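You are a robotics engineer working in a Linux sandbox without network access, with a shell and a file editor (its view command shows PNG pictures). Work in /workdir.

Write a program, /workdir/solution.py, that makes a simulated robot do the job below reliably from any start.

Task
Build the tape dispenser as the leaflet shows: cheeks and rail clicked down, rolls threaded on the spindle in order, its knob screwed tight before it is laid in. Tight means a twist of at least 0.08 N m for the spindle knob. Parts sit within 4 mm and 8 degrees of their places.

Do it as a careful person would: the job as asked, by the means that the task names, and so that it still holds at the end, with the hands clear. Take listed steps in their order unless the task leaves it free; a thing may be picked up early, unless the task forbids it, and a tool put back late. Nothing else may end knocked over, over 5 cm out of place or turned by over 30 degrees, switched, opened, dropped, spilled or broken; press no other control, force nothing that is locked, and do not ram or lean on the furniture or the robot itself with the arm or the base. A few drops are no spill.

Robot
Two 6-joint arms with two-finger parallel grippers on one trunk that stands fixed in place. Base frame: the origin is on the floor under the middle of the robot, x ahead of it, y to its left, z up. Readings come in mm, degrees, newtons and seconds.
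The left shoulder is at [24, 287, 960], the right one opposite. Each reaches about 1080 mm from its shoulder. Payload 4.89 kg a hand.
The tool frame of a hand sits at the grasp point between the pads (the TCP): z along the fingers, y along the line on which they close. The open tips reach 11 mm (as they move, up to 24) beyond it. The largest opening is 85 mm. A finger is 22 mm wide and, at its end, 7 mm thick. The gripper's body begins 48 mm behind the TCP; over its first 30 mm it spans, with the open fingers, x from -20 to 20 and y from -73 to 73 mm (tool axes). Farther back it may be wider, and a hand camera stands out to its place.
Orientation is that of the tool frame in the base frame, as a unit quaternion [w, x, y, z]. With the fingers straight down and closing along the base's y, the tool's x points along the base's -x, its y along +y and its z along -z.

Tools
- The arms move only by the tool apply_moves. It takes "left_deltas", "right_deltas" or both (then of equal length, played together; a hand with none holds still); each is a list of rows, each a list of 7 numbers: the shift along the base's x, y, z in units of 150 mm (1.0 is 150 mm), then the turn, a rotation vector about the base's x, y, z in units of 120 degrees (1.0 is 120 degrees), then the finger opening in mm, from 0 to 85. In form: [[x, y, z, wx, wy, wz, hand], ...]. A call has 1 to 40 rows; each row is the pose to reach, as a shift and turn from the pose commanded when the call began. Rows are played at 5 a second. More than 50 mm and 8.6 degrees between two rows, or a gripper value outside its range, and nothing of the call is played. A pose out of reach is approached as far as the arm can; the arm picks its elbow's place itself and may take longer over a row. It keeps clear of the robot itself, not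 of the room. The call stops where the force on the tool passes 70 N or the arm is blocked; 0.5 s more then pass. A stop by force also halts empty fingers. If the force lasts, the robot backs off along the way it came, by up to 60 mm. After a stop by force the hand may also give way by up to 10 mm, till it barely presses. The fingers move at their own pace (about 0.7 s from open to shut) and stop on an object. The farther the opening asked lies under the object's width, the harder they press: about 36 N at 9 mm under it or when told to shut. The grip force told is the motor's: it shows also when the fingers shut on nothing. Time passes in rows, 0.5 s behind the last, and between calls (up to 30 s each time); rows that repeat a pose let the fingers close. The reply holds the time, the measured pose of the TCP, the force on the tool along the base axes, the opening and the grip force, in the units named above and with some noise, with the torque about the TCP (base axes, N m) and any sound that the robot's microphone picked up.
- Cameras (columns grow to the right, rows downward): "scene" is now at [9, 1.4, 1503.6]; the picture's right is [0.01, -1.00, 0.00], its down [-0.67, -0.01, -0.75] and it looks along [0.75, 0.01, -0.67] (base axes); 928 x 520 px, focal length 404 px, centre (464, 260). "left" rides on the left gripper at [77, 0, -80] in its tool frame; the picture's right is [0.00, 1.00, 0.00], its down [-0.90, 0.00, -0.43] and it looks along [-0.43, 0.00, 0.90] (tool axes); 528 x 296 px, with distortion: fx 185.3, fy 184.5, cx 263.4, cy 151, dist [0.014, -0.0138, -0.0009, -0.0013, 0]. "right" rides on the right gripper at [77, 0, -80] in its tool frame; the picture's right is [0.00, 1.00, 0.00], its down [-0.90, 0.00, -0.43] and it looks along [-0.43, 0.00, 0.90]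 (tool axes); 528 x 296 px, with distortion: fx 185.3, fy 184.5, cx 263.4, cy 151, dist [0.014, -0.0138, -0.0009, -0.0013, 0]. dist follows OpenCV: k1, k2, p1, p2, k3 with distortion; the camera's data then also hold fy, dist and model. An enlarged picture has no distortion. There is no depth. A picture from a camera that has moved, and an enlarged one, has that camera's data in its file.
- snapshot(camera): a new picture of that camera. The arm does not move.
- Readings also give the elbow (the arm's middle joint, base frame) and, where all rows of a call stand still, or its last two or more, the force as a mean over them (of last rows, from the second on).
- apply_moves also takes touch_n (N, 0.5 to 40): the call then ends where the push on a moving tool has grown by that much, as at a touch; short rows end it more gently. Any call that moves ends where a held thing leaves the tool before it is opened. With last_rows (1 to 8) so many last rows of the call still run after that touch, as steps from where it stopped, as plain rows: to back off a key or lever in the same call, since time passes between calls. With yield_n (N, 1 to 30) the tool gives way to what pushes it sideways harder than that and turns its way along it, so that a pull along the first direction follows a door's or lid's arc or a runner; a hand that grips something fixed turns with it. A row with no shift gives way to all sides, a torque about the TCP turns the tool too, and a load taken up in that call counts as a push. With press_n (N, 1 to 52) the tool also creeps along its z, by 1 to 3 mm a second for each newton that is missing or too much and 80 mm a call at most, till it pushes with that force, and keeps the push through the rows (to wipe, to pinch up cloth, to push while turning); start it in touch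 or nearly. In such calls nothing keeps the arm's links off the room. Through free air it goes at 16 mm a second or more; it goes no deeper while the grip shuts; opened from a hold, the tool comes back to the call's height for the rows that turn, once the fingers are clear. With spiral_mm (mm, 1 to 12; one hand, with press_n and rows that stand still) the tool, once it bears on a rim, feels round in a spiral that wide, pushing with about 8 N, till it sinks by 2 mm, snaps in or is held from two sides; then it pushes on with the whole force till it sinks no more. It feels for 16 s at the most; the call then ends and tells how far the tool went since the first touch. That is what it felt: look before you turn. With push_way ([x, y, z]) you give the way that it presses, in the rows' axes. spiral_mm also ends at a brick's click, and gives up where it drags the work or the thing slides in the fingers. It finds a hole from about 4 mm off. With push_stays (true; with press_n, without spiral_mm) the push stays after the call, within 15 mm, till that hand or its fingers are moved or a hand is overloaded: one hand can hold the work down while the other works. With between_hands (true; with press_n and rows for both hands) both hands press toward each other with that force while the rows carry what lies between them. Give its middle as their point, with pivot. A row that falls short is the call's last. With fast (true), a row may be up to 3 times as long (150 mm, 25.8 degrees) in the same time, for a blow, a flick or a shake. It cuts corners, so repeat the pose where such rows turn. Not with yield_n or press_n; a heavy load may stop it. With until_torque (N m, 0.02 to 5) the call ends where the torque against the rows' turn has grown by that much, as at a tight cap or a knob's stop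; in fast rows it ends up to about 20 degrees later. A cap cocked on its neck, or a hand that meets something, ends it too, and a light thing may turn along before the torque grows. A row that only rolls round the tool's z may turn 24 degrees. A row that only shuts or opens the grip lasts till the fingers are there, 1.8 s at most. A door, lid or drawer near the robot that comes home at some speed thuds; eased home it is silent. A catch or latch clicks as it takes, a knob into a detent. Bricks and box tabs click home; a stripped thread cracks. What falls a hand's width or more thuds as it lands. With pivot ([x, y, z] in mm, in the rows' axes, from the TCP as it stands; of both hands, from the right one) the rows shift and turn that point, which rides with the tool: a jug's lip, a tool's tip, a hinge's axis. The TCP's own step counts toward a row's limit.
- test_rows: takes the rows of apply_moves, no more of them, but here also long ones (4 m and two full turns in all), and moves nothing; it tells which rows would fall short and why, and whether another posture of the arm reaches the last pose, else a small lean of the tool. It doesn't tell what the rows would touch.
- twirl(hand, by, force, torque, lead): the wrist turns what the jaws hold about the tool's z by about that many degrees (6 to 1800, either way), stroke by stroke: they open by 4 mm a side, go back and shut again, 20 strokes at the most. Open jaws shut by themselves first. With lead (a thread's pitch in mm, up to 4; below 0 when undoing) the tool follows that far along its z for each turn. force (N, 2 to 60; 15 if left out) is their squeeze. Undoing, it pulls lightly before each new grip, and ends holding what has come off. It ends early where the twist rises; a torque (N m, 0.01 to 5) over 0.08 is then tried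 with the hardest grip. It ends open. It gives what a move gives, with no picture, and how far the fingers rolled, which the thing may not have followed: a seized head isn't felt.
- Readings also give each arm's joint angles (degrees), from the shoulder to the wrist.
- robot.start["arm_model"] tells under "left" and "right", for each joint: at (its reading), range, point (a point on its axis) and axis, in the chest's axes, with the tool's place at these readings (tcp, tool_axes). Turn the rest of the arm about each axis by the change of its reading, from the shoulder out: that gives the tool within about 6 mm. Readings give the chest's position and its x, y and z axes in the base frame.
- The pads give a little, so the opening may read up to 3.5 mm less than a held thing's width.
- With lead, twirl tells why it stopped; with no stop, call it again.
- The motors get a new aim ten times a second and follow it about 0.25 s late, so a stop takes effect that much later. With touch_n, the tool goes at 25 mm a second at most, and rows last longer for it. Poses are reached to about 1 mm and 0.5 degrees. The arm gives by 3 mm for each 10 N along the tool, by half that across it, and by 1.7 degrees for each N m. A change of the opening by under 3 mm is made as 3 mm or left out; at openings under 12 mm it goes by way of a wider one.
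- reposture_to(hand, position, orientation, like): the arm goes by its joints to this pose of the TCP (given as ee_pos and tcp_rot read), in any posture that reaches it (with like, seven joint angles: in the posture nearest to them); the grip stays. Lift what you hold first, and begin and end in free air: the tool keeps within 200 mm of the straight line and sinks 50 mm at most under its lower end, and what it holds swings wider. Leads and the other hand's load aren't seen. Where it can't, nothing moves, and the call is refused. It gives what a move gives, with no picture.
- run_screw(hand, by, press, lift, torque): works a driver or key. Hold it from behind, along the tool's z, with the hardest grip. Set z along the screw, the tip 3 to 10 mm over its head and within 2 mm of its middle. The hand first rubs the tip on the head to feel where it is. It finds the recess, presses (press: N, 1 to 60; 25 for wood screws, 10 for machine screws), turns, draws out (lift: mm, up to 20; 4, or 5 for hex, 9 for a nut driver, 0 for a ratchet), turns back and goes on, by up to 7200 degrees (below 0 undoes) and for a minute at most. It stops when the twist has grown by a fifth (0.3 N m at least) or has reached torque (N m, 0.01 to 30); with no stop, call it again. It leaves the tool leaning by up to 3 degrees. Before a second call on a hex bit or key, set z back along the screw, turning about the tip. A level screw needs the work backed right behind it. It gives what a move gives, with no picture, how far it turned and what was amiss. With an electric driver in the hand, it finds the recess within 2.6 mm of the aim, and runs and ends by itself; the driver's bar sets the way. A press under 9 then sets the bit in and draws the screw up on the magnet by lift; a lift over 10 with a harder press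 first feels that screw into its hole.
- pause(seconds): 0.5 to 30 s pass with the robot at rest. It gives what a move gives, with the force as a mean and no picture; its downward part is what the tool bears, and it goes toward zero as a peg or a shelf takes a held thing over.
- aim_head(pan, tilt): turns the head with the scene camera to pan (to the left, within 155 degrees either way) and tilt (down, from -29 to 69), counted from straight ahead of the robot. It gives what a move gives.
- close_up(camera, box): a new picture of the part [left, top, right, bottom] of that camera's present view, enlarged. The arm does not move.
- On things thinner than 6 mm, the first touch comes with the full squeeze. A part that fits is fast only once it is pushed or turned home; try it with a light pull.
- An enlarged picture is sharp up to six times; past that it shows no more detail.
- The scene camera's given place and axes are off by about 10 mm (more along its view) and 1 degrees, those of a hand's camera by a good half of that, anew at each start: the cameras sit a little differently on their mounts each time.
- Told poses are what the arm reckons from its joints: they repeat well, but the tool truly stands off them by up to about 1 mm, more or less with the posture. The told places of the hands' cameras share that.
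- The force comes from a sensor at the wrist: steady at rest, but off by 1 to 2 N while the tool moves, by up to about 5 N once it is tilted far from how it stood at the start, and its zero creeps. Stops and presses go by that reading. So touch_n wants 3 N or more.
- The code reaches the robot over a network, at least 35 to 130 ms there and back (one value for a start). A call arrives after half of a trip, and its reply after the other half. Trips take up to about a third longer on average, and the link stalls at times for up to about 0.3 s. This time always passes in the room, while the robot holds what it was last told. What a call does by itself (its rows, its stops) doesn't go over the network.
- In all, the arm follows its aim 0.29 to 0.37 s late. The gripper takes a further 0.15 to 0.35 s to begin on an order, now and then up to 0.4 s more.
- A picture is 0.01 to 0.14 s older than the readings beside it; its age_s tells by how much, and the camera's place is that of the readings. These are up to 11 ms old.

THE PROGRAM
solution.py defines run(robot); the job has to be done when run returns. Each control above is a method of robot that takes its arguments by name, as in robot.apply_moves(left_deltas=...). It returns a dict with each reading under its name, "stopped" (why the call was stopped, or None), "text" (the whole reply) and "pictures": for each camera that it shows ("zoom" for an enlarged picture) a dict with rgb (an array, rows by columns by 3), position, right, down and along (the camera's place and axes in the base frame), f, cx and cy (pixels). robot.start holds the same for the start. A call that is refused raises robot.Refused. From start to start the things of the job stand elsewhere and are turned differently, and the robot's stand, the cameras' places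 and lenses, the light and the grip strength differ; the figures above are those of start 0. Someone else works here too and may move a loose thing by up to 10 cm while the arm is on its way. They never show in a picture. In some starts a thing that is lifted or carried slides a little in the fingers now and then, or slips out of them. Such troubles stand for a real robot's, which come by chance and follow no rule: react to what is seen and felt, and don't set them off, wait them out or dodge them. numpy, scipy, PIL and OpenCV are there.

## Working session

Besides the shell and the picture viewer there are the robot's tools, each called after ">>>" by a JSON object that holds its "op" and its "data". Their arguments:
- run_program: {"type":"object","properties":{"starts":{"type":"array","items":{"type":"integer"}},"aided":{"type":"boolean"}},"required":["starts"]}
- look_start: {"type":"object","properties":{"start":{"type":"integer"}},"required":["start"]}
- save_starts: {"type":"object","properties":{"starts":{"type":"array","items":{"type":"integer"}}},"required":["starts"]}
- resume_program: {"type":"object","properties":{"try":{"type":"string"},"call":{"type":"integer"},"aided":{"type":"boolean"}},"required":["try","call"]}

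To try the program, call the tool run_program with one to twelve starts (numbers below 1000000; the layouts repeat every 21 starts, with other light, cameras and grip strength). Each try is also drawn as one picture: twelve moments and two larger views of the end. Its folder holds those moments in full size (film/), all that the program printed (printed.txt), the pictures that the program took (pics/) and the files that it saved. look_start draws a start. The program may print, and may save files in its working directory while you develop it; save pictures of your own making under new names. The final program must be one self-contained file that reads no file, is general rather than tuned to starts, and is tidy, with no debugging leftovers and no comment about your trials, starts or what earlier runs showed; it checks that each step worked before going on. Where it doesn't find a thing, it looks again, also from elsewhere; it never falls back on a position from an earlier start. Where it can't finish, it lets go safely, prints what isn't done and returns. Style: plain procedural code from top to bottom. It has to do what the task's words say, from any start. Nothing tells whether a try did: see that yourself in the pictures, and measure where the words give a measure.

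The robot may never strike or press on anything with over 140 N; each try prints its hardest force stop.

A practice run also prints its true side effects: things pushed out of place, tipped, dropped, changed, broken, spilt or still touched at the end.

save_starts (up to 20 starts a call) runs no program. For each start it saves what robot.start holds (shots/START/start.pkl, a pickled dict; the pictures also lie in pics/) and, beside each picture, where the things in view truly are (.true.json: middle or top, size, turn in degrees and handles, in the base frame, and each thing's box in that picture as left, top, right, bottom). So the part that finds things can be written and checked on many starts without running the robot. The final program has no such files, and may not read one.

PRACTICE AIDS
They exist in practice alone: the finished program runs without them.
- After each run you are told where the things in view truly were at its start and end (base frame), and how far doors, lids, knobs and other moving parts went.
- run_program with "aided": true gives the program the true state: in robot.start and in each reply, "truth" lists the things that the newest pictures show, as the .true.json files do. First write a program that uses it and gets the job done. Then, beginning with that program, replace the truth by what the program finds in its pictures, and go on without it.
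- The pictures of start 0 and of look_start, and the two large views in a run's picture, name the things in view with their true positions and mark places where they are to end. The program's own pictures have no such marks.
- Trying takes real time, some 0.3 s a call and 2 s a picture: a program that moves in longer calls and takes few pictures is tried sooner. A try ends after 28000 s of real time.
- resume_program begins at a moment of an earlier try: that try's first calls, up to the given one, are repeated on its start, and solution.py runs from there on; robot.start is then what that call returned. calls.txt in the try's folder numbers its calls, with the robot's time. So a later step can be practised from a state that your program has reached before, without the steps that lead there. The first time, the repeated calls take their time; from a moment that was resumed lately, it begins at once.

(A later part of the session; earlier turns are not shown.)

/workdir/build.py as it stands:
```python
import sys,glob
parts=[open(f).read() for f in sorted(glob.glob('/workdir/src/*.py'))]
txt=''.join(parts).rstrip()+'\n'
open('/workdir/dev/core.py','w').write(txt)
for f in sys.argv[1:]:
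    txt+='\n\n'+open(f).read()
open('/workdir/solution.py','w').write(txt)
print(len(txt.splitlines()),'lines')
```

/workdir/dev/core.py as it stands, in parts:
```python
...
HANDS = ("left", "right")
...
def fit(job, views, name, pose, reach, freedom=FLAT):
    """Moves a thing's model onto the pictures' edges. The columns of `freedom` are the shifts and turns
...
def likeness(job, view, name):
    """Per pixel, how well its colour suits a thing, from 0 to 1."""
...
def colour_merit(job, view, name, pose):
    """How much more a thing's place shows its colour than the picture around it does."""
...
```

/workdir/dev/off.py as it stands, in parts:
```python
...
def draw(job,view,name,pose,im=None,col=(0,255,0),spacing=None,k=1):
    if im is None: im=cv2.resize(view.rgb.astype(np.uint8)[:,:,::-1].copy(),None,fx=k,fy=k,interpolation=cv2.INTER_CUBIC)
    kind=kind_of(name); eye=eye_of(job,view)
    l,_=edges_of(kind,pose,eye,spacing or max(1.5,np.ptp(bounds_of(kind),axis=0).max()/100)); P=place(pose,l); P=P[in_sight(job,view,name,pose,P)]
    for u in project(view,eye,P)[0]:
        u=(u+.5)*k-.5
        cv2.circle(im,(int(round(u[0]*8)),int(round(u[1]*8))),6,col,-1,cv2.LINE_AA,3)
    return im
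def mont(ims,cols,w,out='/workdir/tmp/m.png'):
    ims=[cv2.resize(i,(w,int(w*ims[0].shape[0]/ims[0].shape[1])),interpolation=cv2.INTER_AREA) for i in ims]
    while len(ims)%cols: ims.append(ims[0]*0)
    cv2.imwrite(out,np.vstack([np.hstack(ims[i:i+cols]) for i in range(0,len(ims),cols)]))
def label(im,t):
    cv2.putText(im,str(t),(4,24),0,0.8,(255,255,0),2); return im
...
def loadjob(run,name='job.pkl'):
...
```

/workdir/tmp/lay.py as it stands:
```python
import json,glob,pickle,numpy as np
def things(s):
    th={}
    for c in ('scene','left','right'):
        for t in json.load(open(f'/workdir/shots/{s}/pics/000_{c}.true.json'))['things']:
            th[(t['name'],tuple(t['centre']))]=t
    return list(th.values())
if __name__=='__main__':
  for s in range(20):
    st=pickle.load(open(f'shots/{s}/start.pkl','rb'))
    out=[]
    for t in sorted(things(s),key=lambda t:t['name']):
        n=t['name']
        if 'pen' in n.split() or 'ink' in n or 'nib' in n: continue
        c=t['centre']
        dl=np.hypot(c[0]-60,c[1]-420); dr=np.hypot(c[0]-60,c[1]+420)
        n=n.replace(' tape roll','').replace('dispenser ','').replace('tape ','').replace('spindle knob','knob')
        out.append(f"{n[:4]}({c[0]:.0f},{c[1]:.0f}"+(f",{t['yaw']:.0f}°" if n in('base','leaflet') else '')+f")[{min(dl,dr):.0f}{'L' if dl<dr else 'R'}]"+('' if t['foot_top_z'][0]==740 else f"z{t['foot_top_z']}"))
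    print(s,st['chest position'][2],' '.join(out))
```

```bash
cd /workdir && cat src/60_look.py
```

```text
# ---------------------------------------------------------------- finding things

DOWN = turn(Y, 180)
SURE = 0.2


def table_height(job):
    return job.things["table"][2, 3]


def find_furniture(job):
    """Finds the table with the wall behind it and the leaflets on it. Returns their edges in the picture."""
    view = as_view(job, "scene", job.robot.snapshot(camera="scene")["pictures"]["scene"])
    spots = grid((400, 1300), (-700, 900), 25, TABLE_HEIGHT)
    finds = search(job, view, "table", [turn(Z, yaw) for yaw in range(-75, 76, 3)], spots, 25, 1)
    if not finds:
        raise Setback("no table is in sight")
    table = job.things["table"] = job.things["wall"] = finds[0].pose
    for hand in HANDS:
        park(job, hand)
    view = as_view(job, "scene", job.robot.snapshot(camera="scene")["pictures"]["scene"])
    square = shift(*-table[:3, 3]) @ table
    spots, sightings = place(table, grid((-150, 200), (-800, 800), 10)), []
    for name in LEAFLETS:
        finds = search(job, view, name, [square @ turn(Z, yaw) for yaw in range(-12, 13, 4)], spots, 10, 4)
        if not finds:
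            raise Setback("the leaflets are not in sight")
        job.things[name] = finds[0].pose
        sightings += [(name, found) for found in finds[0].sightings]
        spots = spots[np.linalg.norm(spots - finds[0].pose[:3, 3], axis=1) > 400]
    sideways = np.mean([place(inverse(table), job.things[name][:3, 3])[1] for name in LEAFLETS])
    job.things["table"] = job.things["wall"] = table @ shift(0, sideways, 0)
    return view, sightings


def find_table_edges(job, view):
    """Settles where the table ends; this takes a head camera whose mount is known."""
    table = job.things["table"]
    rests = [shift(*-table[:3, 3]) @ table @ turn(Z, yaw) for yaw in np.arange(-2.5, 2.6, 0.5)]
    for found in search(job, view, "table", rests, place(table, grid((-66, 66), (-132, 132), 6)), 6, 1):
        job.things["table"] = job.things["wall"] = found.pose


def table_pictures(job):
    """Close-ups from the head, each with the spots on its third of the table."""
    pictures = []
    for middle in (-460, 0, 460):
        corners = list(product((-330, 300), (middle - 300, middle + 300), (0, 60)))
        view = close_up(job, "scene", place(job.things["table"], corners))
        pictures.append((view, place(job.things["table"], grid((-320, 300), (middle - 240, middle + 240), 4))))
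    return pictures


def best_find(job, name, pictures, toppled=False):
    """The likeliest place of a part in pictures, each given with the spots to try; None if there is none."""
    rests, finds = resting_poses(kind_of(name), toppled), []
    for view, spots in pictures:
        spots = likely_spots(job, view, name, spots, place(rests[0], middle_of(kind_of(name)))[2] + 4)
        finds += search(job, view, name, rests, spots, 4, 4)
    return max(finds, key=lambda found: found.merit, default=None)


def spots_round(point, radius, height):
    spots = grid((-radius, radius), (-radius, radius), 4)
    return spots[np.linalg.norm(spots, axis=1) <= radius] + [*point[:2], height]


def centre_of(job, name):
    return place(job.things[name], middle_of(kind_of(name)))


def map_clutter(job, view):
    """Maps whatever else stands on the table, as far as its outline in the picture could reach."""
    _, saturation, brightness = colours(job, view)
    contrast = np.linalg.norm(np.gradient(smoothed(view, 1.0), axis=(0, 1)), axis=(0, 3))
    odd = ((saturation > 0.3) | (contrast > 0.12)) & over_table(on_table(job, view), 25)
    eye, known = eye_of(job, view), np.zeros(odd.shape, np.uint8)
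    for name, pose in job.things.items():
        for solid in SHAPES[kind_of(name)] if kind_of(name) not in ("table", "wall") else []:
            corners = place(pose @ solid.frame, list(product(*zip(solid.low - 9, solid.high + 9))))
            cv2.fillConvexPoly(known, cv2.convexHull(np.round(project(view, eye, corners)[0]).astype(np.int32)), 1)
    odd = ndimage.binary_opening(ndimage.binary_closing(odd & (known == 0)), iterations=2)
    odd = ndimage.binary_dilation(odd, iterations=2) | blocked_by_robot(job, view)
    cells = np.moveaxis(np.indices((100, 175, 30)), 0, -1) * CLUTTER_CELL + CLUTTER_CORNER
    pixels = project(view, eye, place(job.things["table"], cells))[0]
    taken = sample(odd.astype(np.float32), pixels.reshape(100, -1, 2)).reshape(cells.shape[:3]) > 0.5
    taken = np.logical_and.accumulate(taken & over_table(cells, 25) & (cells[..., 2] < 125), axis=2)
    job.clutter = (ndimage.distance_transform_edt(~taken) - 0.5) * CLUTTER_CELL if taken.any() else None


def looking_poses(point, distances, pitches):
    """Tool poses from which the hand's camera sees a point clear of the fingers."""
    return np.array([shift(*point) @ turn(Z, yaw) @ turn(Y, pitch) @ DOWN @ shift(-15, 0, -distance)
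                     for yaw, pitch, distance in product(range(0, 360, 15), pitches, distances)])


def picture_round(job, camera, name, radius):
    """A close-up of where a thing is thought to be and of its surroundings, with the spots to try in it."""
    view = picture_of(job, camera, kind_of(name), job.things[name], radius + 8)
    return view, spots_round(centre_of(job, name), radius, table_height(job))


def find_again(job, name, view, radius, twist):
    """Looks for a thing near its known place, turned by at most `twist`; None if it isn't there."""
    pose, middle = job.things[name], centre_of(job, name) * [1, 1, 0]
    rests = [turn(Z, yaw) @ shift(*-middle) @ pose for yaw in np.arange(-twist, twist + 1, 5)]
    finds = search(job, view, name, rests, spots_round(middle, radius, 0), 4, 3)
    return finds[0] if finds and finds[0].merit > SURE / 2 and finds[0].support > 0.3 else None


def right_way_round(job, views, pose):
    """The base's outline suits two poses; in the true one the pale pegs show against its dark top."""
    pegs, paleness = np.array([(x, y, BASE_TOP + z) for x, y in PEGS for z in (5, 8)]), []
    for way in (pose, pose @ turn(Z, 180)):
        paleness.append(sum(sample(smoothed(view, 0.7), project(view, eye_of(job, view), place(way, pegs))[0][None]).sum()
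                            for view in views))
    return pose @ turn(Z, 180 * np.argmax(paleness))


def adjust_cameras(job, sightings, widths):
    """Finds how the cameras sit on their mounts, together with the table's height and the places of the things
    that they saw. `sightings` holds pairs of a thing's name and its edges in one picture; a sighting that
    misses by more than the width of a round counts for little in that round."""
    cameras, names = list(job.mounts), sorted({name for name, _ in sightings})
    leeway = np.concatenate([[6, 6, 8, 0.7, 0.7, 0.7] * len(cameras), [30, 30, 5] * len(names), [10]])

    def unpack(values):
        moves = values[6 * len(cameras):-1].reshape(-1, 3)
        return ({camera: job.mounts[camera] @ nudge(six) for camera, six in zip(cameras, values[:18].reshape(-1, 6))},
                {name: shift(x, y, values[-1]) @ job.things[name] @ turn(job.things[name][2, :3], yaw)
                 for name, (x, y, yaw) in zip(names, moves)})

    def misses(values):
        mounts, poses = unpack(values)
        parts = []
        for name, found in sightings:
            eye = found.view.told @ mounts[found.view.camera]
            moved = project(found.view, eye, place(poses[name], found.local))[0] - found.pixels
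            parts.append(((moved * found.normals).sum(1) - found.aim) * found.trust / np.hypot(found.scale, 1.7))
        return parts

    def weighted(values, weights):
        return np.concatenate([values / leeway] + [weight * miss for weight, miss in zip(weights, misses(values))])

    values = np.zeros(len(leeway))
    for width in widths:
        weights = [np.sqrt(200 / len(miss)) / (1 + np.mean(miss ** 2) / width ** 2) for miss in misses(values)]
        values = least_squares(weighted, values, loss="soft_l1", x_scale=leeway, max_nfev=8, args=[weights]).x
    job.mounts, poses = unpack(values)
    job.things = {name: poses.get(name, shift(z=values[-1]) @ pose) for name, pose in job.things.items()}
    for view in [job.overview] + [found.view for _, found in sightings]:
        view.maps.clear()


def calibrate(job, sightings):
    """Looks at a few parts from several sides with each hand, to learn how the three cameras sit."""
    parts = [name for name in PARTS if name in job.things]
    middle = np.median([centre_of(job, name) for name in parts], 0)
    targets = sorted([name for name in parts if name not in ("knob", "roll pink")],
                     key=lambda name: np.linalg.norm(centre_of(job, name) - middle))[:4]
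    views, radius = [], 70
    for hand in HANDS:
        poses = np.concatenate([looking_poses(middle - [back, 0, 0], (200, 260), (-30, 0, 30)) for back in (0, 90)])
        poses = poses[(poses[:, 2, 3] > table_height(job) + 190) & (joint_room(joints_for(hand, poses)) > 10)]
        poses = poses[clearance(job, hand, poses, 85) > 60]
        if len(poses) < 4:
            raise Setback(f"the {hand} hand finds no places to look from")
        chosen = [poses[apart(poses, DOWN)[1].argmin()]]
        while len(chosen) < 4:
            chosen.append(poses[np.min([apart(poses, pose)[1] for pose in chosen], 0).argmax()])
        for pose in chosen[:1] + sorted(chosen[1:], key=lambda pose: -abs(joints_for(hand, pose)[0, 5])):
            travel(job, hand, pose)
            views.append(close_up(job, hand, np.array([centre_of(job, name) + radius * way
                                                       for name in targets for way in (X, -X, Y, -Y)])))
        park(job, hand)
    job.views = views
    solve_cameras(job, views, sightings)


def solve_cameras(job, views, sightings):
    rising = np.eye(6)[:, [0, 1, 2, 5]]
    for radius, widths in ((60, (12, 6, 3, 1.5, 0.7)), (8, (1.5, 0.7, 0.4))):
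        close = []
        for view, name in product(views, [name for name in PARTS if name in job.things]):
            if in_picture(view, project(view, eye_of(job, view), centre_of(job, name))[0], 20):
                found = find_again(job, name, view, radius, 0)
                close += [(name, edges) for edges in fit(job, [view], name, found.pose, 4, rising).sightings] if found else []
        print(len(close))
        adjust_cameras(job, sightings + close, widths)


def share_in_sight(job, view, name):
    """How much of the side that a thing turns to the camera is not hidden."""
    edges = probes(kind_of(name), job.things[name], eye_of(job, view))[0]
    return in_sight(job, view, name, job.things[name], edges).mean()


def take_stock(job):
    """Checks from the head that the loose parts lie where they were, and looks for those that don't."""
    for hand in HANDS:
        park(job, hand)
    pictures = table_pictures(job)
    for name in [name for name in job.loose if name in job.things]:
        view = max([view for view, _ in pictures], key=lambda view: share_in_sight(job, view, name))
        found = find_again(job, name, view, 4, 0)
        if share_in_sight(job, view, name) > 0.7 and (found is None or apart(found.pose, job.things[name])[0] > 8):
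            print("gone", name)
            del job.things[name]
    for name, toppled in product(job.loose, (False, True)):
        found = best_find(job, name, pictures, toppled) if name not in job.things else None
        if found and found.merit > SURE:
            print("found", name, toppled, np.round(found.pose[:3, 3]), round(found.merit, 2))
            job.things[name] = found.pose


def survey(job):
    """Finds all that the job needs, and learns how the cameras sit."""
    for hand in HANDS:
        follow(job, hand, arc(hand, job.tool[hand], arm_at(hand, PARKED)[0][0], None), 45.0)
    job.overview, sightings = find_furniture(job)
    pictures = table_pictures(job)
    for name in PARTS:
        found = best_find(job, name, pictures)
        print(name[-5:], found and '%.2f/%.2f' % (found.support, found.merit), end=' ')
        if found and found.merit > SURE:
            if name == "base":
                view = found.sightings[0].view
                found = fit(job, [view], name, right_way_round(job, [view], found.pose), 3)
            job.things[name] = found.pose
            sightings += [(name, edges) for edges in found.sightings]
    job.debug = pictures, sightings
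    job.before = dict(job.things)
    calibrate(job, sightings)
    find_table_edges(job, job.overview)
    map_clutter(job, job.overview)


def begin(robot):
    job = SimpleNamespace(robot=robot, tool={}, opening={}, things={}, clutter=None, load=dict.fromkeys(HANDS), loose=list(PARTS), log=[],
                          mounts={camera: np.eye(4) for camera in PICTURE_SIZE}, lenses=robot.start["pictures"])
    note(job, robot.start)
    job.asked = dict.fromkeys(HANDS, 85.0)
    return job
```

```bash
cd /workdir && cat src/70_grasp.py src/80_steps.py; cat exp/dump.py exp/e6.py
```

```text
# ---------------------------------------------------------------- choosing grasps

FINGER_PLAY = 18.0
STAND_OFF = 75.0
SPINS = np.array([turn(Z, yaw) for yaw in range(0, 360, 15)])
ROUND = SPINS[:12, :3, 0]
# lines on which the fingers can close: a point between the pads, the line's direction, the width there
PINCHES = {
    "cheek": [((0, 0, 15), X, 54), ((13, 0, 26), Z, 52), ((-13, 0, 26), Z, 52), ((0, 0, 27), Y, 14)],
    "rail": [((x, 0, 12), way, width) for x in (-33, 0, 33) for way, width in ((Z, 24), (Y, 14))],
    "roll": [((0, 0, ROLL_HEIGHT / 2), way, 44) for way in ROUND],
    "knob": [((0, 0, 27), way, 36) for way in ROUND],
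    "spindle": [((0, 0, z), way, 28) for way in ROUND for z in (70, 105)],
    "rolls": [((0, 0, FLANGE_TOP + 3 * ROLL_HEIGHT), way, 44) for way in ROUND],
}


def pinch(point, approach, closing, width, tilt, depth, across=0.0):
    """A grasp that comes along `approach`, tilted about the closing line, with a point `depth` behind the tips."""
    frame = shift(*point)
    frame[:3, :3] = np.column_stack([np.cross(closing, approach), closing, approach])
    return SimpleNamespace(hold=frame @ turn(Y, tilt) @ shift(-across, 0, depth - tip_reach(width)),
                           width=width, tilt=tilt)


def grasps_from_above(job, pose, pinches, tilts):
    """Grasps, in a thing's frame, that close level and keep the fingertips just off the table."""
    down, grasps = -pose[2, :3], []
    for (point, way, width), sign, tilt in product(pinches, (1, -1), tilts):
        if abs(way @ down) < 0.13:
            rise = place(pose, point)[2] - table_height(job)
            across = -tilt / 7.5 if rise < 18 else 0.0
            spare = rise - 1.5 - (11 - abs(across)) * abs(np.sin(np.radians(tilt)))
            depth = np.clip(spare / max(np.cos(np.radians(tilt)), 0.1), 3, 10)
            grasps.append(pinch(point, unit(down - (down @ way) * way), sign * way, width, tilt, depth, across))
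    return grasps


def supposing(job, **changes):
    """The job as it would be with some of its entries changed."""
    return SimpleNamespace(**{key: {**value, **changes[key]} if key in changes else value
                              for key, value in vars(job).items()})


def backed(tools, distance):
    return tools @ shift(z=-distance)


def raised(poses, height):
    return shift(z=height) @ poses


def ease(job, hand, tools, width, lift, near):
    """How well an arm can come to each tool pose and go from it, along the fingers and straight up: below zero
    not at all, then up to 1 with more room and less stretch. The things named in `near` need only be missed."""
    ways = np.stack([tools, backed(tools, 25), backed(tools, 50), raised(tools, lift / 2), raised(tools, lift)], 1)
    rating = np.minimum(joint_room(joints_for(hand, ways)).reshape(len(ways), -1).min(1) / 20, 1)
    for skip, least, plenty in ((near, 4, 16), ((), 0.5, 1.5)):
        good = rating > 0
        if good.any():
            clear = clearance(job, hand, ways[good], min(width + FINGER_PLAY, 85), None, skip, True)
            rating[good] = np.minimum(rating[good], (clear.reshape(good.sum(), -1).min(1) - least) / (plenty - least))
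    return rating


def rate_grasps(job, hand, pose, grasps, lift, near):
    ratings = np.full(len(grasps), -1.0)
    for width in {grasp.width for grasp in grasps}:
        which = [index for index, grasp in enumerate(grasps) if grasp.width == width]
        ratings[which] = ease(job, hand, pose @ np.array([grasps[index].hold for index in which]), width, lift, near)
    return ratings


def plan_carry(job, name, grasps, goals, lift, host, hands=HANDS):
    """Ways to carry a thing to one of some goal poses with one grasp, the best first."""
    plans, pose = [], job.things[name]
    gone = SimpleNamespace(**dict(vars(job), things={key: at for key, at in job.things.items() if key != name}))
    for hand in hands:
        picking, tried = rate_grasps(job, hand, pose, grasps, 30, (name, "table")), set()
        for index in np.argsort(-picking)[:np.sum(picking > 0)]:
            grasp = grasps[index]
            sort = (grasp.tilt, grasp.width, round(grasp.hold[2, 3]))
            if sort not in tried:
                tried.add(sort)
                placing = ease(gone, hand, goals @ grasp.hold, grasp.width, lift, (host, "table"))
                joints = joints_for(hand, goals @ grasp.hold) - joints_for(hand, pose @ grasp.hold)
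                worth = np.minimum(placing, picking[index]) - np.nan_to_num(np.abs(joints).sum(1)) / 2500
                plans += [SimpleNamespace(hand=hand, grasp=grasp, goal=goal, worth=value - abs(grasp.tilt) / 600)
                          for goal, value in zip(goals[placing > 0], worth[placing > 0])]
    return sorted(plans, key=lambda plan: -plan.worth)


# ---------------------------------------------------------------- taking things and letting them go

def open_for(job, hand, width):
    if abs(job.asked[hand] - min(width + FINGER_PLAY, 85)) > 1:
        set_fingers(job, hand, width + FINGER_PLAY)


def stand_off(job, hand, tool):
    """The farthest pose behind a grasp that the arm can take, from where its camera sees the thing."""
    poses = np.array([backed(tool, distance) for distance in np.arange(STAND_OFF, 49, -12.5)])
    free = clearance(job, hand, poses, job.opening[hand]) > 4
    return poses[free.argmax() if free.any() else -1]


def move_in(job, hand, tool):
    """Brings open fingers to a grasp along their own direction, and stops at a touch."""
    entry = backed(tool, min(45, apart(job.tool[hand], tool)[0]))
    follow(job, hand, np.concatenate([straight(job.tool[hand], entry), straight(entry, tool)]), 8, touch_n=7)


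def close_on(job, hand, name, grasp, pose):
    """Shuts the fingers on a thing that they straddle."""
    grip = inverse(job.tool[hand]) @ pose
    set_fingers(job, hand, grasp.width - (4 if grasp.width == 44 else 14))
    gap = job.opening[hand]
    if abs(gap - grasp.width) > 5:
        open_for(job, hand, grasp.width)
        raise Setback(f"the fingers closed to {gap:.0f} mm at the {name}")
    job.load[hand] = SimpleNamespace(name=name, grip=shift(y=-grip[1, 3] + inverse(grasp.hold)[1, 3]) @ grip,
                                     width=grasp.width)


def look_again(job, hand, name):
    """Finds a thing anew with a hand's camera, and returns how far it is from where it was thought to be."""
    view = picture_of(job, hand, kind_of(name), job.things[name], 20)
    found = find_again(job, name, view, 12, 5 * (kind_of(name) in ("base", "cheek", "rail")))
    job.log.append((name, [view], job.things[name], found.pose if found else job.things[name], dict(SHAPES)))
    if found is None:
        raise Setback(f"the {name} is not where it was")
    before = centre_of(job, name)
    job.things[name] = found.pose
    print("look", name, np.round(centre_of(job, name) - before, 1)[:2], round(found.merit, 2))
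    return np.linalg.norm(centre_of(job, name) - before)


def grip(job, hand, name, grasp):
    """Takes hold of a thing on the table, looking at it on the way and again between the fingers."""
    open_for(job, hand, grasp.width)
    travel(job, hand, stand_off(job, hand, job.things[name] @ grasp.hold))
    look_again(job, hand, name)
    move_in(job, hand, job.things[name] @ grasp.hold)
    if look_again(job, hand, name) > 2:
        move_in(job, hand, job.things[name] @ grasp.hold)
    close_on(job, hand, name, grasp, job.things[name])
    del job.things[name]


def take(job, hand, name, grasp):
    grip(job, hand, name, grasp)
    glide(job, hand, raised(job.tool[hand], 25), 10)


def held_pose(job, hand):
    return job.tool[hand] @ job.load[hand].grip


def tool_for(job, hand, pose):
    """The tool pose that brings a hand's load to a pose."""
    return pose @ inverse(job.load[hand].grip)


def look_at_load(job, hand):
    """Finds how a held thing sits between the pads: it can slide there and turn about the closing line."""
    load, pose, tool = job.load[hand], held_pose(job, hand), job.tool[hand]
    freedom, middle = np.zeros((6, 4)), shift(*middle_of(kind_of(load.name)))
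    freedom[:3, :3], freedom[3:, 3] = tool[:3, :3], tool[:3, 1]
    view, centre, fits = picture_of(job, hand, kind_of(load.name), pose, 10), (pose @ middle)[:3, 3], []
    for x, z, twist in product((0, -5, 5), (0, -5, 5), (0, -10, 10)):
        start = shift(*centre) @ nudge(freedom @ [x, 0, z, twist]) @ shift(*-centre) @ pose
        found = fit(job, [view], load.name, start, 3.5, freedom)
        distance, angle = apart(pose @ middle, found.pose @ middle)
        fits.append((found.support - 0.004 * distance - 0.003 * angle, found))
    found = max(fits, key=lambda pair: pair[0])[1]
    job.log.append((load.name, [view], pose, found.pose, dict(SHAPES)))
    print("in hand", load.name, round(found.support, 2), round(job.opening[hand], 1),
          np.round(step_between(load.grip @ middle, inverse(tool) @ found.pose @ middle), 1).tolist())
    load.grip = inverse(tool) @ found.pose


def let_go(job, hand):
    """Opens the fingers, draws them back and returns the pose in which the thing was left."""
    pose, width = held_pose(job, hand), job.load[hand].width
    job.load[hand] = None
    open_for(job, hand, width)
    glide(job, hand, backed(job.tool[hand], 50), 12)
    return pose


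def force_on(job, hand):
    return np.array(job.reply[hand + "_contact_force"])


def lower(job, hand, goal, beyond, touch):
    """Lowers the load straight to a pose, or a little beyond, till it touches. Returns how high above it stays."""
    way = straight(job.tool[hand], raised(tool_for(job, hand, goal), -beyond))
    poses = paced(way, 4.5)
    for batch in np.array_split(poses, len(poses) // 39 + 1):
        if send(job, hand, [*batch, batch[-1]], touch_n=touch)["stopped"]:
            break
    return held_pose(job, hand)[2, 3] - goal[2, 3]


# ---------------------------------------------------------------- handing over

def grippers_apart(first, second):
    """The gap between two open grippers at their grasps of one thing, the second also on its way there."""
    own, other = [gripper_balls(round(grasp.width + FINGER_PLAY)) for grasp in (first, second)]
    coming = np.array([backed(second.hold, distance) for distance in (0, 20, 45)])
    gaps = cdist(place(first.hold, own[:, :3]), place(coming, other[:, :3]).reshape(-1, 3))
    return (gaps - own[:, 3:] - np.tile(other[:, 3], 3)).min()


def meeting_place(job, name, giver, first, second):
    """A pose of a thing, low over the table, at which both hands can hold it; None if there is none."""
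    taker, kind = OTHER[giver], kind_of(name)
    across = unit(first.hold[:3, 2] - second.hold[:3, 2]) * (1 if giver == "right" else -1)
    up = -unit(first.hold[:3, 2] + second.hold[:3, 2])
    level = np.eye(4)
    level[:3, :3] = np.cross(across, up), across, up
    turns = np.array([turn(Z, yaw) @ turn(Y, pitch) @ turn(X, roll) @ level @ shift(*-middle_of(kind))
                      for yaw, pitch, roll in product(range(-60, 61, 20), (0, -25), (0, -20, 20))])
    table = job.things["table"]
    spots = place(table, np.vstack([grid((-220, 0), (-520, 520), 55, height) for height in (60, 95, 140, 190)]))
    spots = spots[(np.abs(spots[:, 1]) < 260) & (room_at(job, spots) > 55)]
    poses = np.tile(turns, (len(spots), 1, 1))
    poses[:, :3, 3] += np.repeat(spots, len(turns), 0)
    room = np.min([joint_room(joints_for(hand, backed(poses @ grasp.hold, distance)))
                   for hand, grasp in ((giver, first), (taker, second)) for distance in (0, STAND_OFF)], 0)
    below = room_at(job, spots * [1, 1, 0] + table[2, 3] * Z, ("table",))
    worth = np.minimum(room, 20) + np.repeat(np.minimum(below, 60) / 5 - (spots[:, 2] - table[2, 3]) / 8, len(turns))
    order = np.argsort(-np.where(room > 3, worth, -np.inf))[:np.sum(room > 3)]
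    for batch in np.array_split(order[:1800], 30):
        for hand, grasp in ((giver, first), (taker, second)):
            for distance in (0, STAND_OFF):
                tools = backed(poses[batch] @ grasp.hold, distance)
                batch = batch[clearance(job, hand, tools, grasp.width + FINGER_PLAY, None, (name,), True) > 20]
        for pose in poses[batch[:8]]:
            waiting = supposing(job, tool={giver: pose @ first.hold}, opening={giver: first.width})
            tools = np.array([backed(pose @ second.hold, distance) for distance in (0, STAND_OFF)])
            if clearance(waiting, taker, tools, second.width + FINGER_PLAY, None, (name,)).min() > 3:
                return pose
    return None


def hand_over(job, giver, grasp, meeting):
    taker, name = OTHER[giver], job.load[giver].name
    open_for(job, taker, grasp.width)
    travel(job, giver, tool_for(job, giver, meeting))
    travel(job, taker, stand_off(job, taker, meeting @ grasp.hold))
    look_at_load(job, giver)
    move_in(job, taker, held_pose(job, giver) @ grasp.hold)
    close_on(job, taker, name, grasp, held_pose(job, giver))
    let_go(job, giver)
    park(job, giver)
# ---------------------------------------------------------------- the steps of the leaflet

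def attach(job, host, name, seat):
    """A part that is in its place counts as a piece of its host from then on."""
    SHAPES[host] = SHAPES[host] + [SimpleNamespace(**dict(vars(solid), frame=seat @ solid.frame, plain=solid.plain or host == "base"))
                                   for solid in SHAPES[kind_of(name)]]
    skin.cache_clear()
    bounds_of.cache_clear()
    job.loose.remove(name)
    job.things.pop(name, None)


def top_grasps(kind):
    """Grasps of a cheek or the rail by its faces, from above when it stands."""
    points = {"cheek": [(0, 0, 27)], "rail": [(x, 0, 15) for x in (-24, -12, 0, 12, 24)]}[kind]
    return [pinch(point, -Z, sign * Y, 14, tilt, 9) for point, sign, tilt in product(points, (1, -1), range(-45, 46, 15))]


def plan_mounting(job, name, seat):
    """Chooses who picks a cheek or the rail up, where the other hand takes it over, and which way round it sits."""
    pose, kind, plans = job.things[name], kind_of(name), []
    firsts, seconds = grasps_from_above(job, pose, PINCHES[kind], range(-45, 46, 15)), top_grasps(kind)
    gaps = np.array([[grippers_apart(first, second) for second in seconds] for first in firsts])
    for giver, way in product(HANDS, (seat, seat @ turn(Z, 180))):
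        picking = rate_grasps(job, giver, pose, firsts, 30, (name, "table"))
        placing = rate_grasps(job, OTHER[giver], job.things["base"] @ way, seconds, 30, (name, "base"))
        for (i, first), (j, second) in product(enumerate(firsts), enumerate(seconds)):
            worst = min(picking[i], placing[j], (gaps[i, j] - 3) / 5)
            if worst > 0:
                worth = worst - abs(first.tilt) / 400 - abs(second.tilt) / 150 - abs(second.hold[0, 3]) / 100
                plans.append(SimpleNamespace(worth=worth, giver=giver, first=first, second=second, seat=way))
    for plan in sorted(plans, key=lambda plan: -plan.worth)[:12]:
        plan.meeting = meeting_place(job, name, plan.giver, plan.first, plan.second)
        if plan.meeting is not None:
            return plan
    return None


def hover_over(job, hand, host, seat, height):
    """Holds the load over its seat on a host, after a close look at both from there or from beside it."""
    above = tool_for(job, hand, raised(job.things[host] @ seat, height))
    offsets = np.vstack([np.zeros(3), ring(45, 0, 35), ring(70, 0, 55)])
    poses = np.array([shift(*offset) @ above for offset in offsets])
    room = clearance(job, hand, poses, job.opening[hand], job.load[hand])
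    trials = [supposing(job, tool={hand: pose}) for pose in poses]
    sight = np.array([share_in_sight(trial, whole_view(trial, hand), host) for trial in trials])
    worth = sight - np.linalg.norm(offsets, axis=1) / 400 - (room < min(room[0] - 1, 10))
    travel(job, hand, poses[worth.argmax()])
    look_at_load(job, hand)
    look_again(job, hand, host)
    glide(job, hand, tool_for(job, hand, raised(job.things[host] @ seat, height)))
    return job.things[host] @ seat


def mount(job, name, seat):
    plan = plan_mounting(job, name, seat)
    hand = OTHER[plan.giver]
    take(job, plan.giver, name, plan.first)
    hand_over(job, plan.giver, plan.second, plan.meeting)
    goal = hover_over(job, hand, "base", plan.seat, 24)
    height = lower(job, hand, goal, 1, 4)
    print("touch", round(height, 1))
    if height > 7:
        send(job, hand, [job.tool[hand]] * 5, press_n=20, spiral_mm=4, push_way=[0, 0, -1])
        say(job, hand, tool_for(job, hand, goal), "spiral")
    for force in (8, 12, 16, 20, 24):
        if job.reply.get("heard"):
            break
        send(job, hand, [job.tool[hand]] * 8, press_n=force, push_way=[0, 0, -1])
        say(job, hand, tool_for(job, hand, goal), f"press {force}")
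    for _ in range(3):
        send(job, hand, [raised(job.tool[hand], 0.5 * (force_on(job, hand)[2] + 4))] * 4)
        say(job, hand, tool_for(job, hand, goal), "pull")
    send(job, hand, [raised(job.tool[hand], -2)] * 2)
    let_go(job, hand)
    attach(job, "base", name, plan.seat)
    park(job, hand)


def thread_roll(job, name):
    seat = shift(z=FLANGE_TOP + ROLL_HEIGHT * ROLLS.index(name))
    lift = STUD_TOP + 10 - seat[2, 3]
    grasps = grasps_from_above(job, job.things[name], PINCHES["roll"], (-45, -30, -15, 0, 15, 30, 38, 45, 52))
    plan = plan_carry(job, name, grasps, job.things["spindle"] @ seat @ SPINS, lift, "spindle")[0]
    hand, way = plan.hand, inverse(job.things["spindle"]) @ plan.goal
    print(name, hand, plan.grasp.tilt, round(plan.worth, 2))
    take(job, hand, name, plan.grasp)
    goal = hover_over(job, hand, "spindle", way, lift)
    print("touch", round(lower(job, hand, goal, 3, 4), 1))
    say(job, hand, tool_for(job, hand, goal), "down")
    let_go(job, hand)
    attach(job, "spindle", name, seat)
    TINTS["spindle"] = (0, 180, 0.15)
    park(job, hand)


def side_grasps(job, pose):
    return grasps_from_above(job, pose, PINCHES["rolls"], (-90, -75, -60, -45, 45, 60, 75, 90))


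def plan_screwing(job):
    """Chooses the hand that turns the knob, and where the other one holds the rolls down meanwhile."""
    spindle, plans = job.things["spindle"], []
    tops, sides = grasps_from_above(job, job.things["knob"], PINCHES["knob"], [0]), side_grasps(job, spindle)
    for hand in HANDS:
        carries = plan_carry(job, "knob", tops, spindle @ shift(z=BARREL_TOP) @ SPINS, 35, "spindle", [hand])
        if not carries:
            continue
        plan = min(carries, key=lambda plan: abs(joints_for(hand, plan.goal @ plan.grasp.hold)[0, 5]))
        ratings = rate_grasps(job, OTHER[hand], spindle, sides, 0, ("spindle", "table"))
        good = np.flatnonzero(ratings > 0)
        for spin in SPINS[::3] if len(good) else []:
            turning = supposing(job, tool={hand: plan.goal @ spin @ plan.grasp.hold}, opening={hand: 46})
            room = clearance(turning, OTHER[hand], [spindle @ sides[index].hold for index in good], 62, None, job.things)
            ratings[good] = np.minimum(ratings[good], (room - 4) / 15)
        if ratings.max() > 0:
            plan.side, plan.worth = sides[ratings.argmax()], min(plan.worth, ratings.max())
            plans.append(plan)
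    return max(plans, key=lambda plan: plan.worth, default=None)
import pickle, time, copy


def dump(job, name='job.pkl', extra=None):
    def strip(o, seen):
        if id(o) in seen: return
        seen.add(id(o))
        if isinstance(o, SimpleNamespace):
            if hasattr(o, 'maps'):
                o.maps = {}; o.rgb = o.rgb.astype(np.uint8); views.append(o)
            for v in vars(o).values(): strip(v, seen)
        elif isinstance(o, (list, tuple)):
            for v in o: strip(v, seen)
        elif isinstance(o, dict):
            for v in o.values(): strip(v, seen)
    views = []
    j = SimpleNamespace(**{k: v for k, v in vars(job).items() if k not in ('robot', 'reply')})
    j.lenses = {c: {k: v for k, v in l.items() if k != 'rgb'} for c, l in job.lenses.items()}
    j.extra = extra; j.shapes = dict(SHAPES); j.tints = dict(TINTS)
    strip(j, set())
    pickle.dump(j, open(name, 'wb'))
    for v in views: v.rgb = v.rgb.astype(np.float32)


def undump(robot, run, name='job.pkl'):
    j = pickle.load(open(f'/workdir/runs/{run}/{name}', 'rb'))
    def fix(o, seen):
        if id(o) in seen: return
        seen.add(id(o))
        if isinstance(o, SimpleNamespace):
            if hasattr(o, 'maps'): o.rgb = o.rgb.astype(np.float32); o.size = np.array(o.rgb.shape[1::-1]); vars(o).setdefault('loads', {})
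            for v in vars(o).values(): fix(v, seen)
        elif isinstance(o, (list, tuple)):
            for v in o: fix(v, seen)
        elif isinstance(o, dict):
            for v in o.values(): fix(v, seen)
    for k in ('debug', 'views', 'before', 'extra'): vars(j).pop(k, None)
    j.log = []; SHAPES.update(vars(j).pop('shapes', {})); TINTS.update(vars(j).pop('tints', {})); vars(j).setdefault('loose', list(PARTS))
    fix(j, set()); j.robot = robot
    note(j, robot.start if 'left_ee_pos' in robot.start else robot.pause(seconds=0.5))
    return j


def say(job, hand, ref, tag=''):
    r = job.reply; d = step_between(ref, job.tool[hand])
    extra = [l for l in r['text'].split('\n') if not l.startswith(('left_', 'right_', 'chest', 'head', 'time_s', 'right joints allow', 'left joints allow'))]
    print(tag, np.round(d[0], 1), np.round(d[1], 1), 'F', r[hand + '_contact_force'], 'T', r[hand + '_ft_torque'], 'gap', r[hand + '_finger_gap'], ' '.join(extra)[:300])
def run(robot):
    job = undump(robot, '022_start19', 's2.pkl')
    try:
        steps = [(thread_roll, n) for n in ROLLS]
        for k, (f, *a) in enumerate(steps):
            for i in range(2):
                try:
                    f(job, *a); break
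                except Setback as e:
                    print('SETBACK', e)
                    if any(job.load.values()): raise
                    take_stock(job)
            else: raise Setback('twice')
            log = job.log; job.log = []; dump(job, f's{k+3}.pkl'); job.log = log
            print('== step', k + 3, 'done at', job.reply['time_s'])
    finally:
        dump(job)
```

```bash
cd /workdir; cat tmp/v1.py dev/off.py; ls runs; cat runs/023_start19/printed.txt; python tmp/v1.py 023_start19 "[-6,-5,-4,-3,-2,-1]" 3
```

```text
import sys; sys.path.insert(0,'/workdir/dev')
from off import *
job=loadjob(sys.argv[1]); ims=[]
job.load={h:None for h in HANDS}; job.things={'table':job.things['table']}
sel=eval(sys.argv[2]) if len(sys.argv)>2 else range(len(job.log))
for k in sel:
    name,views,p0,p1,sh=job.log[k]; SHAPES.update(sh); skin.cache_clear(); bounds_of.cache_clear()
    for v in views: ims.append(label(draw(job,v,name,p1,spacing=3),f'{k} {v.camera[0]} {name}'))
c=int(sys.argv[3]) if len(sys.argv)>3 else 4; mont(ims,c,min(528,1600//c))
import sys,json,glob,pickle,time
sys.path.insert(0,'/workdir/dev'); sys.path.insert(0,'/workdir/tmp')
from core import *
def blank():
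    return SimpleNamespace(tool={h:arm_at(h,PARKED)[0][0] for h in HANDS},opening={h:85. for h in HANDS},asked={h:85. for h in HANDS},
        load={h:None for h in HANDS},things={},clutter=None,mounts={c:np.eye(4) for c in ('scene','left','right')})
def loadpic(f):
    f=f[:-4] if f.endswith('.png') else f
    c=json.load(open(f+'.json')); c['rgb']=cv2.imread(f+'.png')[:,:,::-1].copy(); return c
def draw(job,view,name,pose,im=None,col=(0,255,0),spacing=None,k=1):
    if im is None: im=cv2.resize(view.rgb.astype(np.uint8)[:,:,::-1].copy(),None,fx=k,fy=k,interpolation=cv2.INTER_CUBIC)
    kind=kind_of(name); eye=eye_of(job,view)
    l,_=edges_of(kind,pose,eye,spacing or max(1.5,np.ptp(bounds_of(kind),axis=0).max()/100)); P=place(pose,l); P=P[in_sight(job,view,name,pose,P)]
    for u in project(view,eye,P)[0]:
        u=(u+.5)*k-.5
        cv2.circle(im,(int(round(u[0]*8)),int(round(u[1]*8))),6,col,-1,cv2.LINE_AA,3)
    return im
def mont(ims,cols,w,out='/workdir/tmp/m.png'):
    ims=[cv2.resize(i,(w,int(w*ims[0].shape[0]/ims[0].shape[1])),interpolation=cv2.INTER_AREA) for i in ims]
    while len(ims)%cols: ims.append(ims[0]*0)
    cv2.imwrite(out,np.vstack([np.hstack(ims[i:i+cols]) for i in range(0,len(ims),cols)]))
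def label(im,t):
    cv2.putText(im,str(t),(4,24),0,0.8,(255,255,0),2); return im
def yaw_of(T): return np.degrees(np.arctan2(T[1,0],T[0,0]))
import lay
def true_things(s,th=None):
    th=th or pickle.load(open(f'/workdir/survey/{s}/truth.pkl','rb')); out={}; n=0
    for t in th:
        nm=t['name']; c=t['centre']; z=t['foot_top_z'][0]
        if nm=='dispenser base': out['base']=shift(c[0],c[1],z)@turn(Z,t['yaw'])
        elif nm=='tape spindle': out['spindle']=shift(c[0],c[1],z)
        elif nm=='spindle knob': out['knob']=shift(c[0],c[1],z)
        elif nm.endswith('tape roll'): out['roll '+nm.split()[0]]=shift(c[0],c[1],z)
        elif nm=='tape rail': out['rail']=shift(*c)@turn(Z,t['yaw'])@turn(X,90)@shift(0,0,-12)
        elif nm=='dispenser cheek': n+=1; out[f'cheek {n}']=shift(*c)@turn(Z,t['yaw'])@turn(X,90)@shift(0,0,-26)
    return out
def true_table(s):
    red=[x for x in lay.things(s) if x['name']=='red pen barrel'][0]['centre']
    return shift(red[0],red[1],740)@turn(Z,-45 if s in(3,6,13,18,19) else 0)@shift(170,-40,0)
def mid(name,T): return place(T,middle_of(kind_of(name)))
def loadjob(run,name='job.pkl'):
    j=pickle.load(open(f'/workdir/runs/{run}/{name}','rb'))
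    def fix(o,seen):
        if id(o) in seen: return
        seen.add(id(o))
        if isinstance(o,SimpleNamespace):
            if hasattr(o,'maps'): o.rgb=o.rgb.astype(np.float32); o.size=np.array(o.rgb.shape[1::-1]); vars(o).setdefault('loads',{})
            for v in vars(o).values(): fix(v,seen)
        elif isinstance(o,(list,tuple)):
            for v in o: fix(v,seen)
        elif isinstance(o,dict):
            for v in o.values(): fix(v,seen)
    vars(j).setdefault('loose',list(PARTS)); vars(j).setdefault('log',[]); SHAPES.update(getattr(j,'shapes',{})); TINTS.update(getattr(j,'tints',{})); skin.cache_clear(); bounds_of.cache_clear()
    fix(j,set()); return j
def drawall(job,v,k=1):
    im=None
    for n,T in job.things.items():
        if n!='wall': im=draw(job,v,n,T,im,k=k,col=(0,0,255) if kind_of(n) in('table','leaflet') else (255,0,0))
    return im
002_start0
003_start0
004_start0
005_start0
005_start3
005_start7
008_start19
009_start0
009_start1
009_start2
009_start3
009_start4
009_start5
009_start6
009_start7
009_start8
009_start9
010_start10
010_start11
010_start12
010_start13
010_start14
010_start15
010_start16
010_start17
010_start18
011_start19
012_start19
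013_start17
014_start17
015_start17
016_start17
017_start0
017_start1
017_start12
017_start13
017_start19
017_start2
018_start19
019_start19
020_start19
021_start19
022_start19
023_start19
roll pink right 30 0.93
look roll pink [-0.5 -0.1] 0.25
SETBACK the roll pink is not where it was
roll pink right 30 0.93
look roll pink [-0.1 -0.2] 0.22
look roll pink [-0.   0.2] 0.3
in hand roll pink 0.47 43.6 [[0.4, -1.2, -0.7], [0.0, 0.4, -0.0]]
look spindle [-0.6 -0.6] 0.46
touch 0.8
down [0.6 0.1 0.7] [0.3 0.  0.1] F [-1.0, -0.1, -0.2] T [0.07, -0.09, -0.01] gap 43.2 stopped in row 32 (right hand): the force on the tool changed by as much as was asked; the commanded pose now lies on the row's line, as far along as the tool got
== step 3 done at 411.0
roll orange right -30 0.92
look roll orange [-0.1  2. ] 0.5
look roll orange [-0.6  1.5] 0.36
in hand roll orange 0.64 43.6 [[1.3, 0.7, -2.1], [0.0, 0.1, -0.0]]
look spindle [0.7 1.6] 0.36
touch 1.0
down [-0.3 -0.4  1. ] [ 0.1  0.1 -0.1] F [-1.0, 0.1, 0.4] T [0.06, -0.1, -0.05] gap 43.6 stopped in row 27 (right hand): the force on the tool changed by as much as was asked; the commanded pose now lies on the row's line, as far along as the tool got
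== step 4 done at 446.7
roll yellow right -15 0.95
look roll yellow [-1.  0.] 0.51
look roll yellow [ 0.  -0.8] 0.45
in hand roll yellow 0.7 42.8 [[0.7, -0.9, -1.6], [-0.0, -0.5, -0.0]]
look spindle [-0.6 -1.9] 0.36
touch 1.5
down [0.6 0.5 1.5] [-0.  -0.4  0.1] F [-0.2, 0.8, 0.8] T [-0.09, 0.0, 0.01] gap 42.8 stopped in row 23 (right hand): the force on the tool changed by as much as was asked; the commanded pose now lies on the row's line, as far along as the tool got
== step 5 done at 479.8
roll green right -15 0.96
look roll green [-1.1  1.8] 0.57
look roll green [-0.6  0.6] 0.52
in hand roll green 0.57 43.6 [[1.1, 0.5, -1.2], [-0.0, 0.1, 0.0]]
look spindle [0.3 1.9] 0.43
touch 0.8
down [0.2 0.4 0.8] [-0.2 -0.   0.1] F [-0.1, -0.1, 0.8] T [0.03, -0.01, -0.01] gap 43.6 stopped in row 21 (right hand): the force on the tool changed by as much as was asked; the commanded pose now lies on the row's line, as far along as the tool got
== step 6 done at 515.8
roll teal left -15 0.94
look roll teal [ 0.3 -1.3] 0.41
look roll teal [-0.2 -0.7] 0.4
in hand roll teal 0.7 43.6 [[0.7, 1.0, -1.0], [-0.0, -0.3, 0.0]]
look spindle [ 0.3 -8. ] 0.19
touch 33.4
down [ 0.5 -0.3 33.4] [-0.2 -0.2 -0.2] F [-0.2, 1.1, -0.7] T [-0.2, -0.03, 0.03] gap 43.6 stopped in row 9 (left hand): the force on the tool changed by as much as was asked; the commanded pose now lies on the row's line, as far along as the tool got
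== step 7 done at 549.9
roll purple right 0 0.98
look roll purple [0.  1.5] 0.48
look roll purple [0.5 0.5] 0.48
in hand roll purple 0.67 43.6 [[0.4, 0.8, -0.5], [-0.0, -0.0, 0.0]]
look spindle [-0.1  8. ] 0.33
touch 33.7
down [ 0.8  0.2 33.7] [ 0.1  0.  -0.1] F [-0.1, 0.4, 1.4] T [-0.02, 0.03, 0.02] gap 43.6 stopped in row 6 (right hand): the force on the tool changed by as much as was asked; the commanded pose now lies on the row's line, as far along as the tool got
== step 8 done at 580.0
```

View /workdir/tmp/m.png

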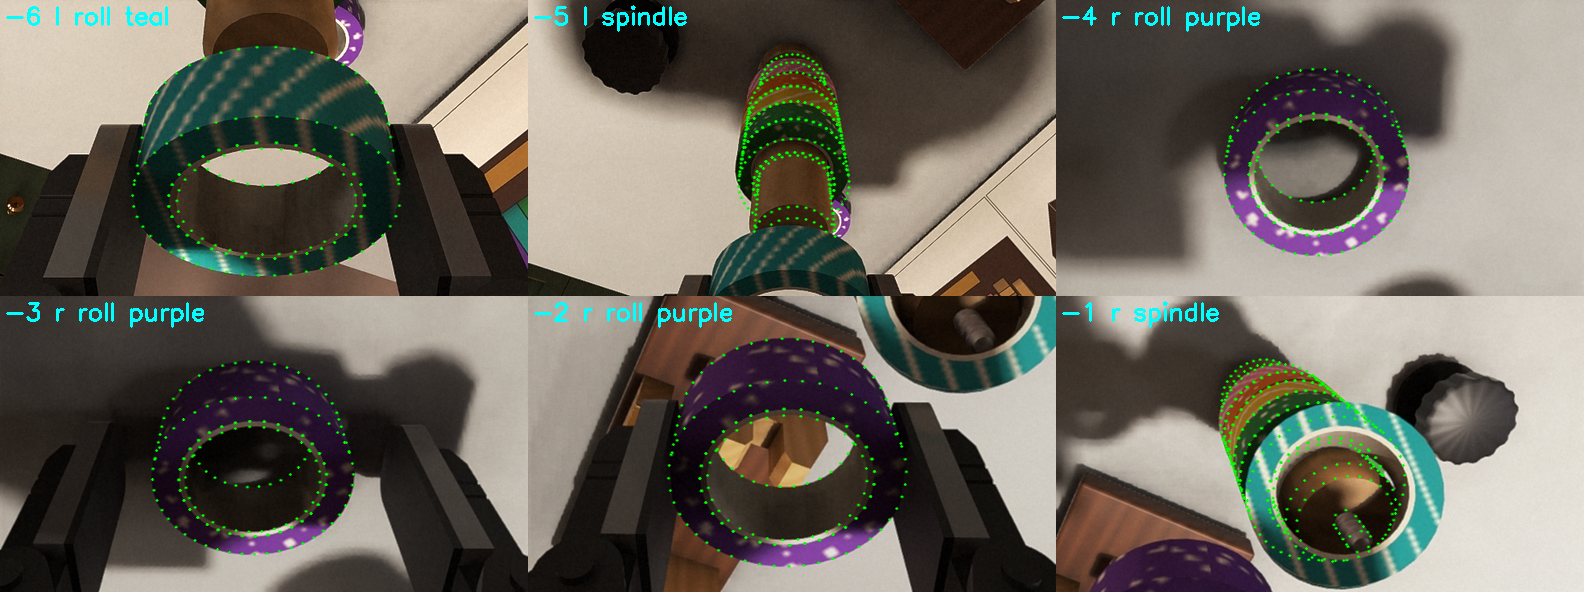

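```bash
cd /workdir && python build.py exp/dump.py exp/e6.py && cat > tmp/v2.py <<'E'
import sys; sys.path.insert(0,'/workdir/dev')
from off import *
job=loadjob('023_start19'); ims=[]
job.load={h:None for h in HANDS}; job.things={'table':job.things['table']}
for k in (0,1,2,3):
    name,views,p0,p1,sh=job.log[k]; v=views[0]
    job.things[name]=p0
    f=fit(job,[v],name,p0,5); print(k,name,round(f.support,2),round(colour_merit(job,v,name,f.pose),2),np.round(f.pose[:3,3]-p0[:3,3],1))
    ims.append(label(draw(job,v,name,f.pose,spacing=3),k))
    ims.append(cv2.cvtColor((255*likeness(job,v,name)).astype(np.uint8),cv2.COLOR_GRAY2BGR))
mont(ims,4,400)
E
python tmp/v2.py; grep -n "" runs/023_start19/calls.txt | awk 'NR<4 || /51[0-9]\.[0-9]/' | cut -c1-150
```

```text
1535 lines
0 roll pink 0.36 0.68 [-0.5 -0.1  0. ]
1 roll pink 0.31 0.58 [ 0.2 -1.9  0. ]
2 roll pink 0.36 0.59 [-0.1 -0.2  0. ]
3 roll pink 0.47 0.65 [-0.   0.2  0. ]
1:1 3.1 s apply_moves
2:2 6.2 s apply_moves
3:3 6.2 s snapshot
192:192 510.7 s apply_moves
193:193 515.8 s apply_moves
194:194 518.4 s apply_moves
```

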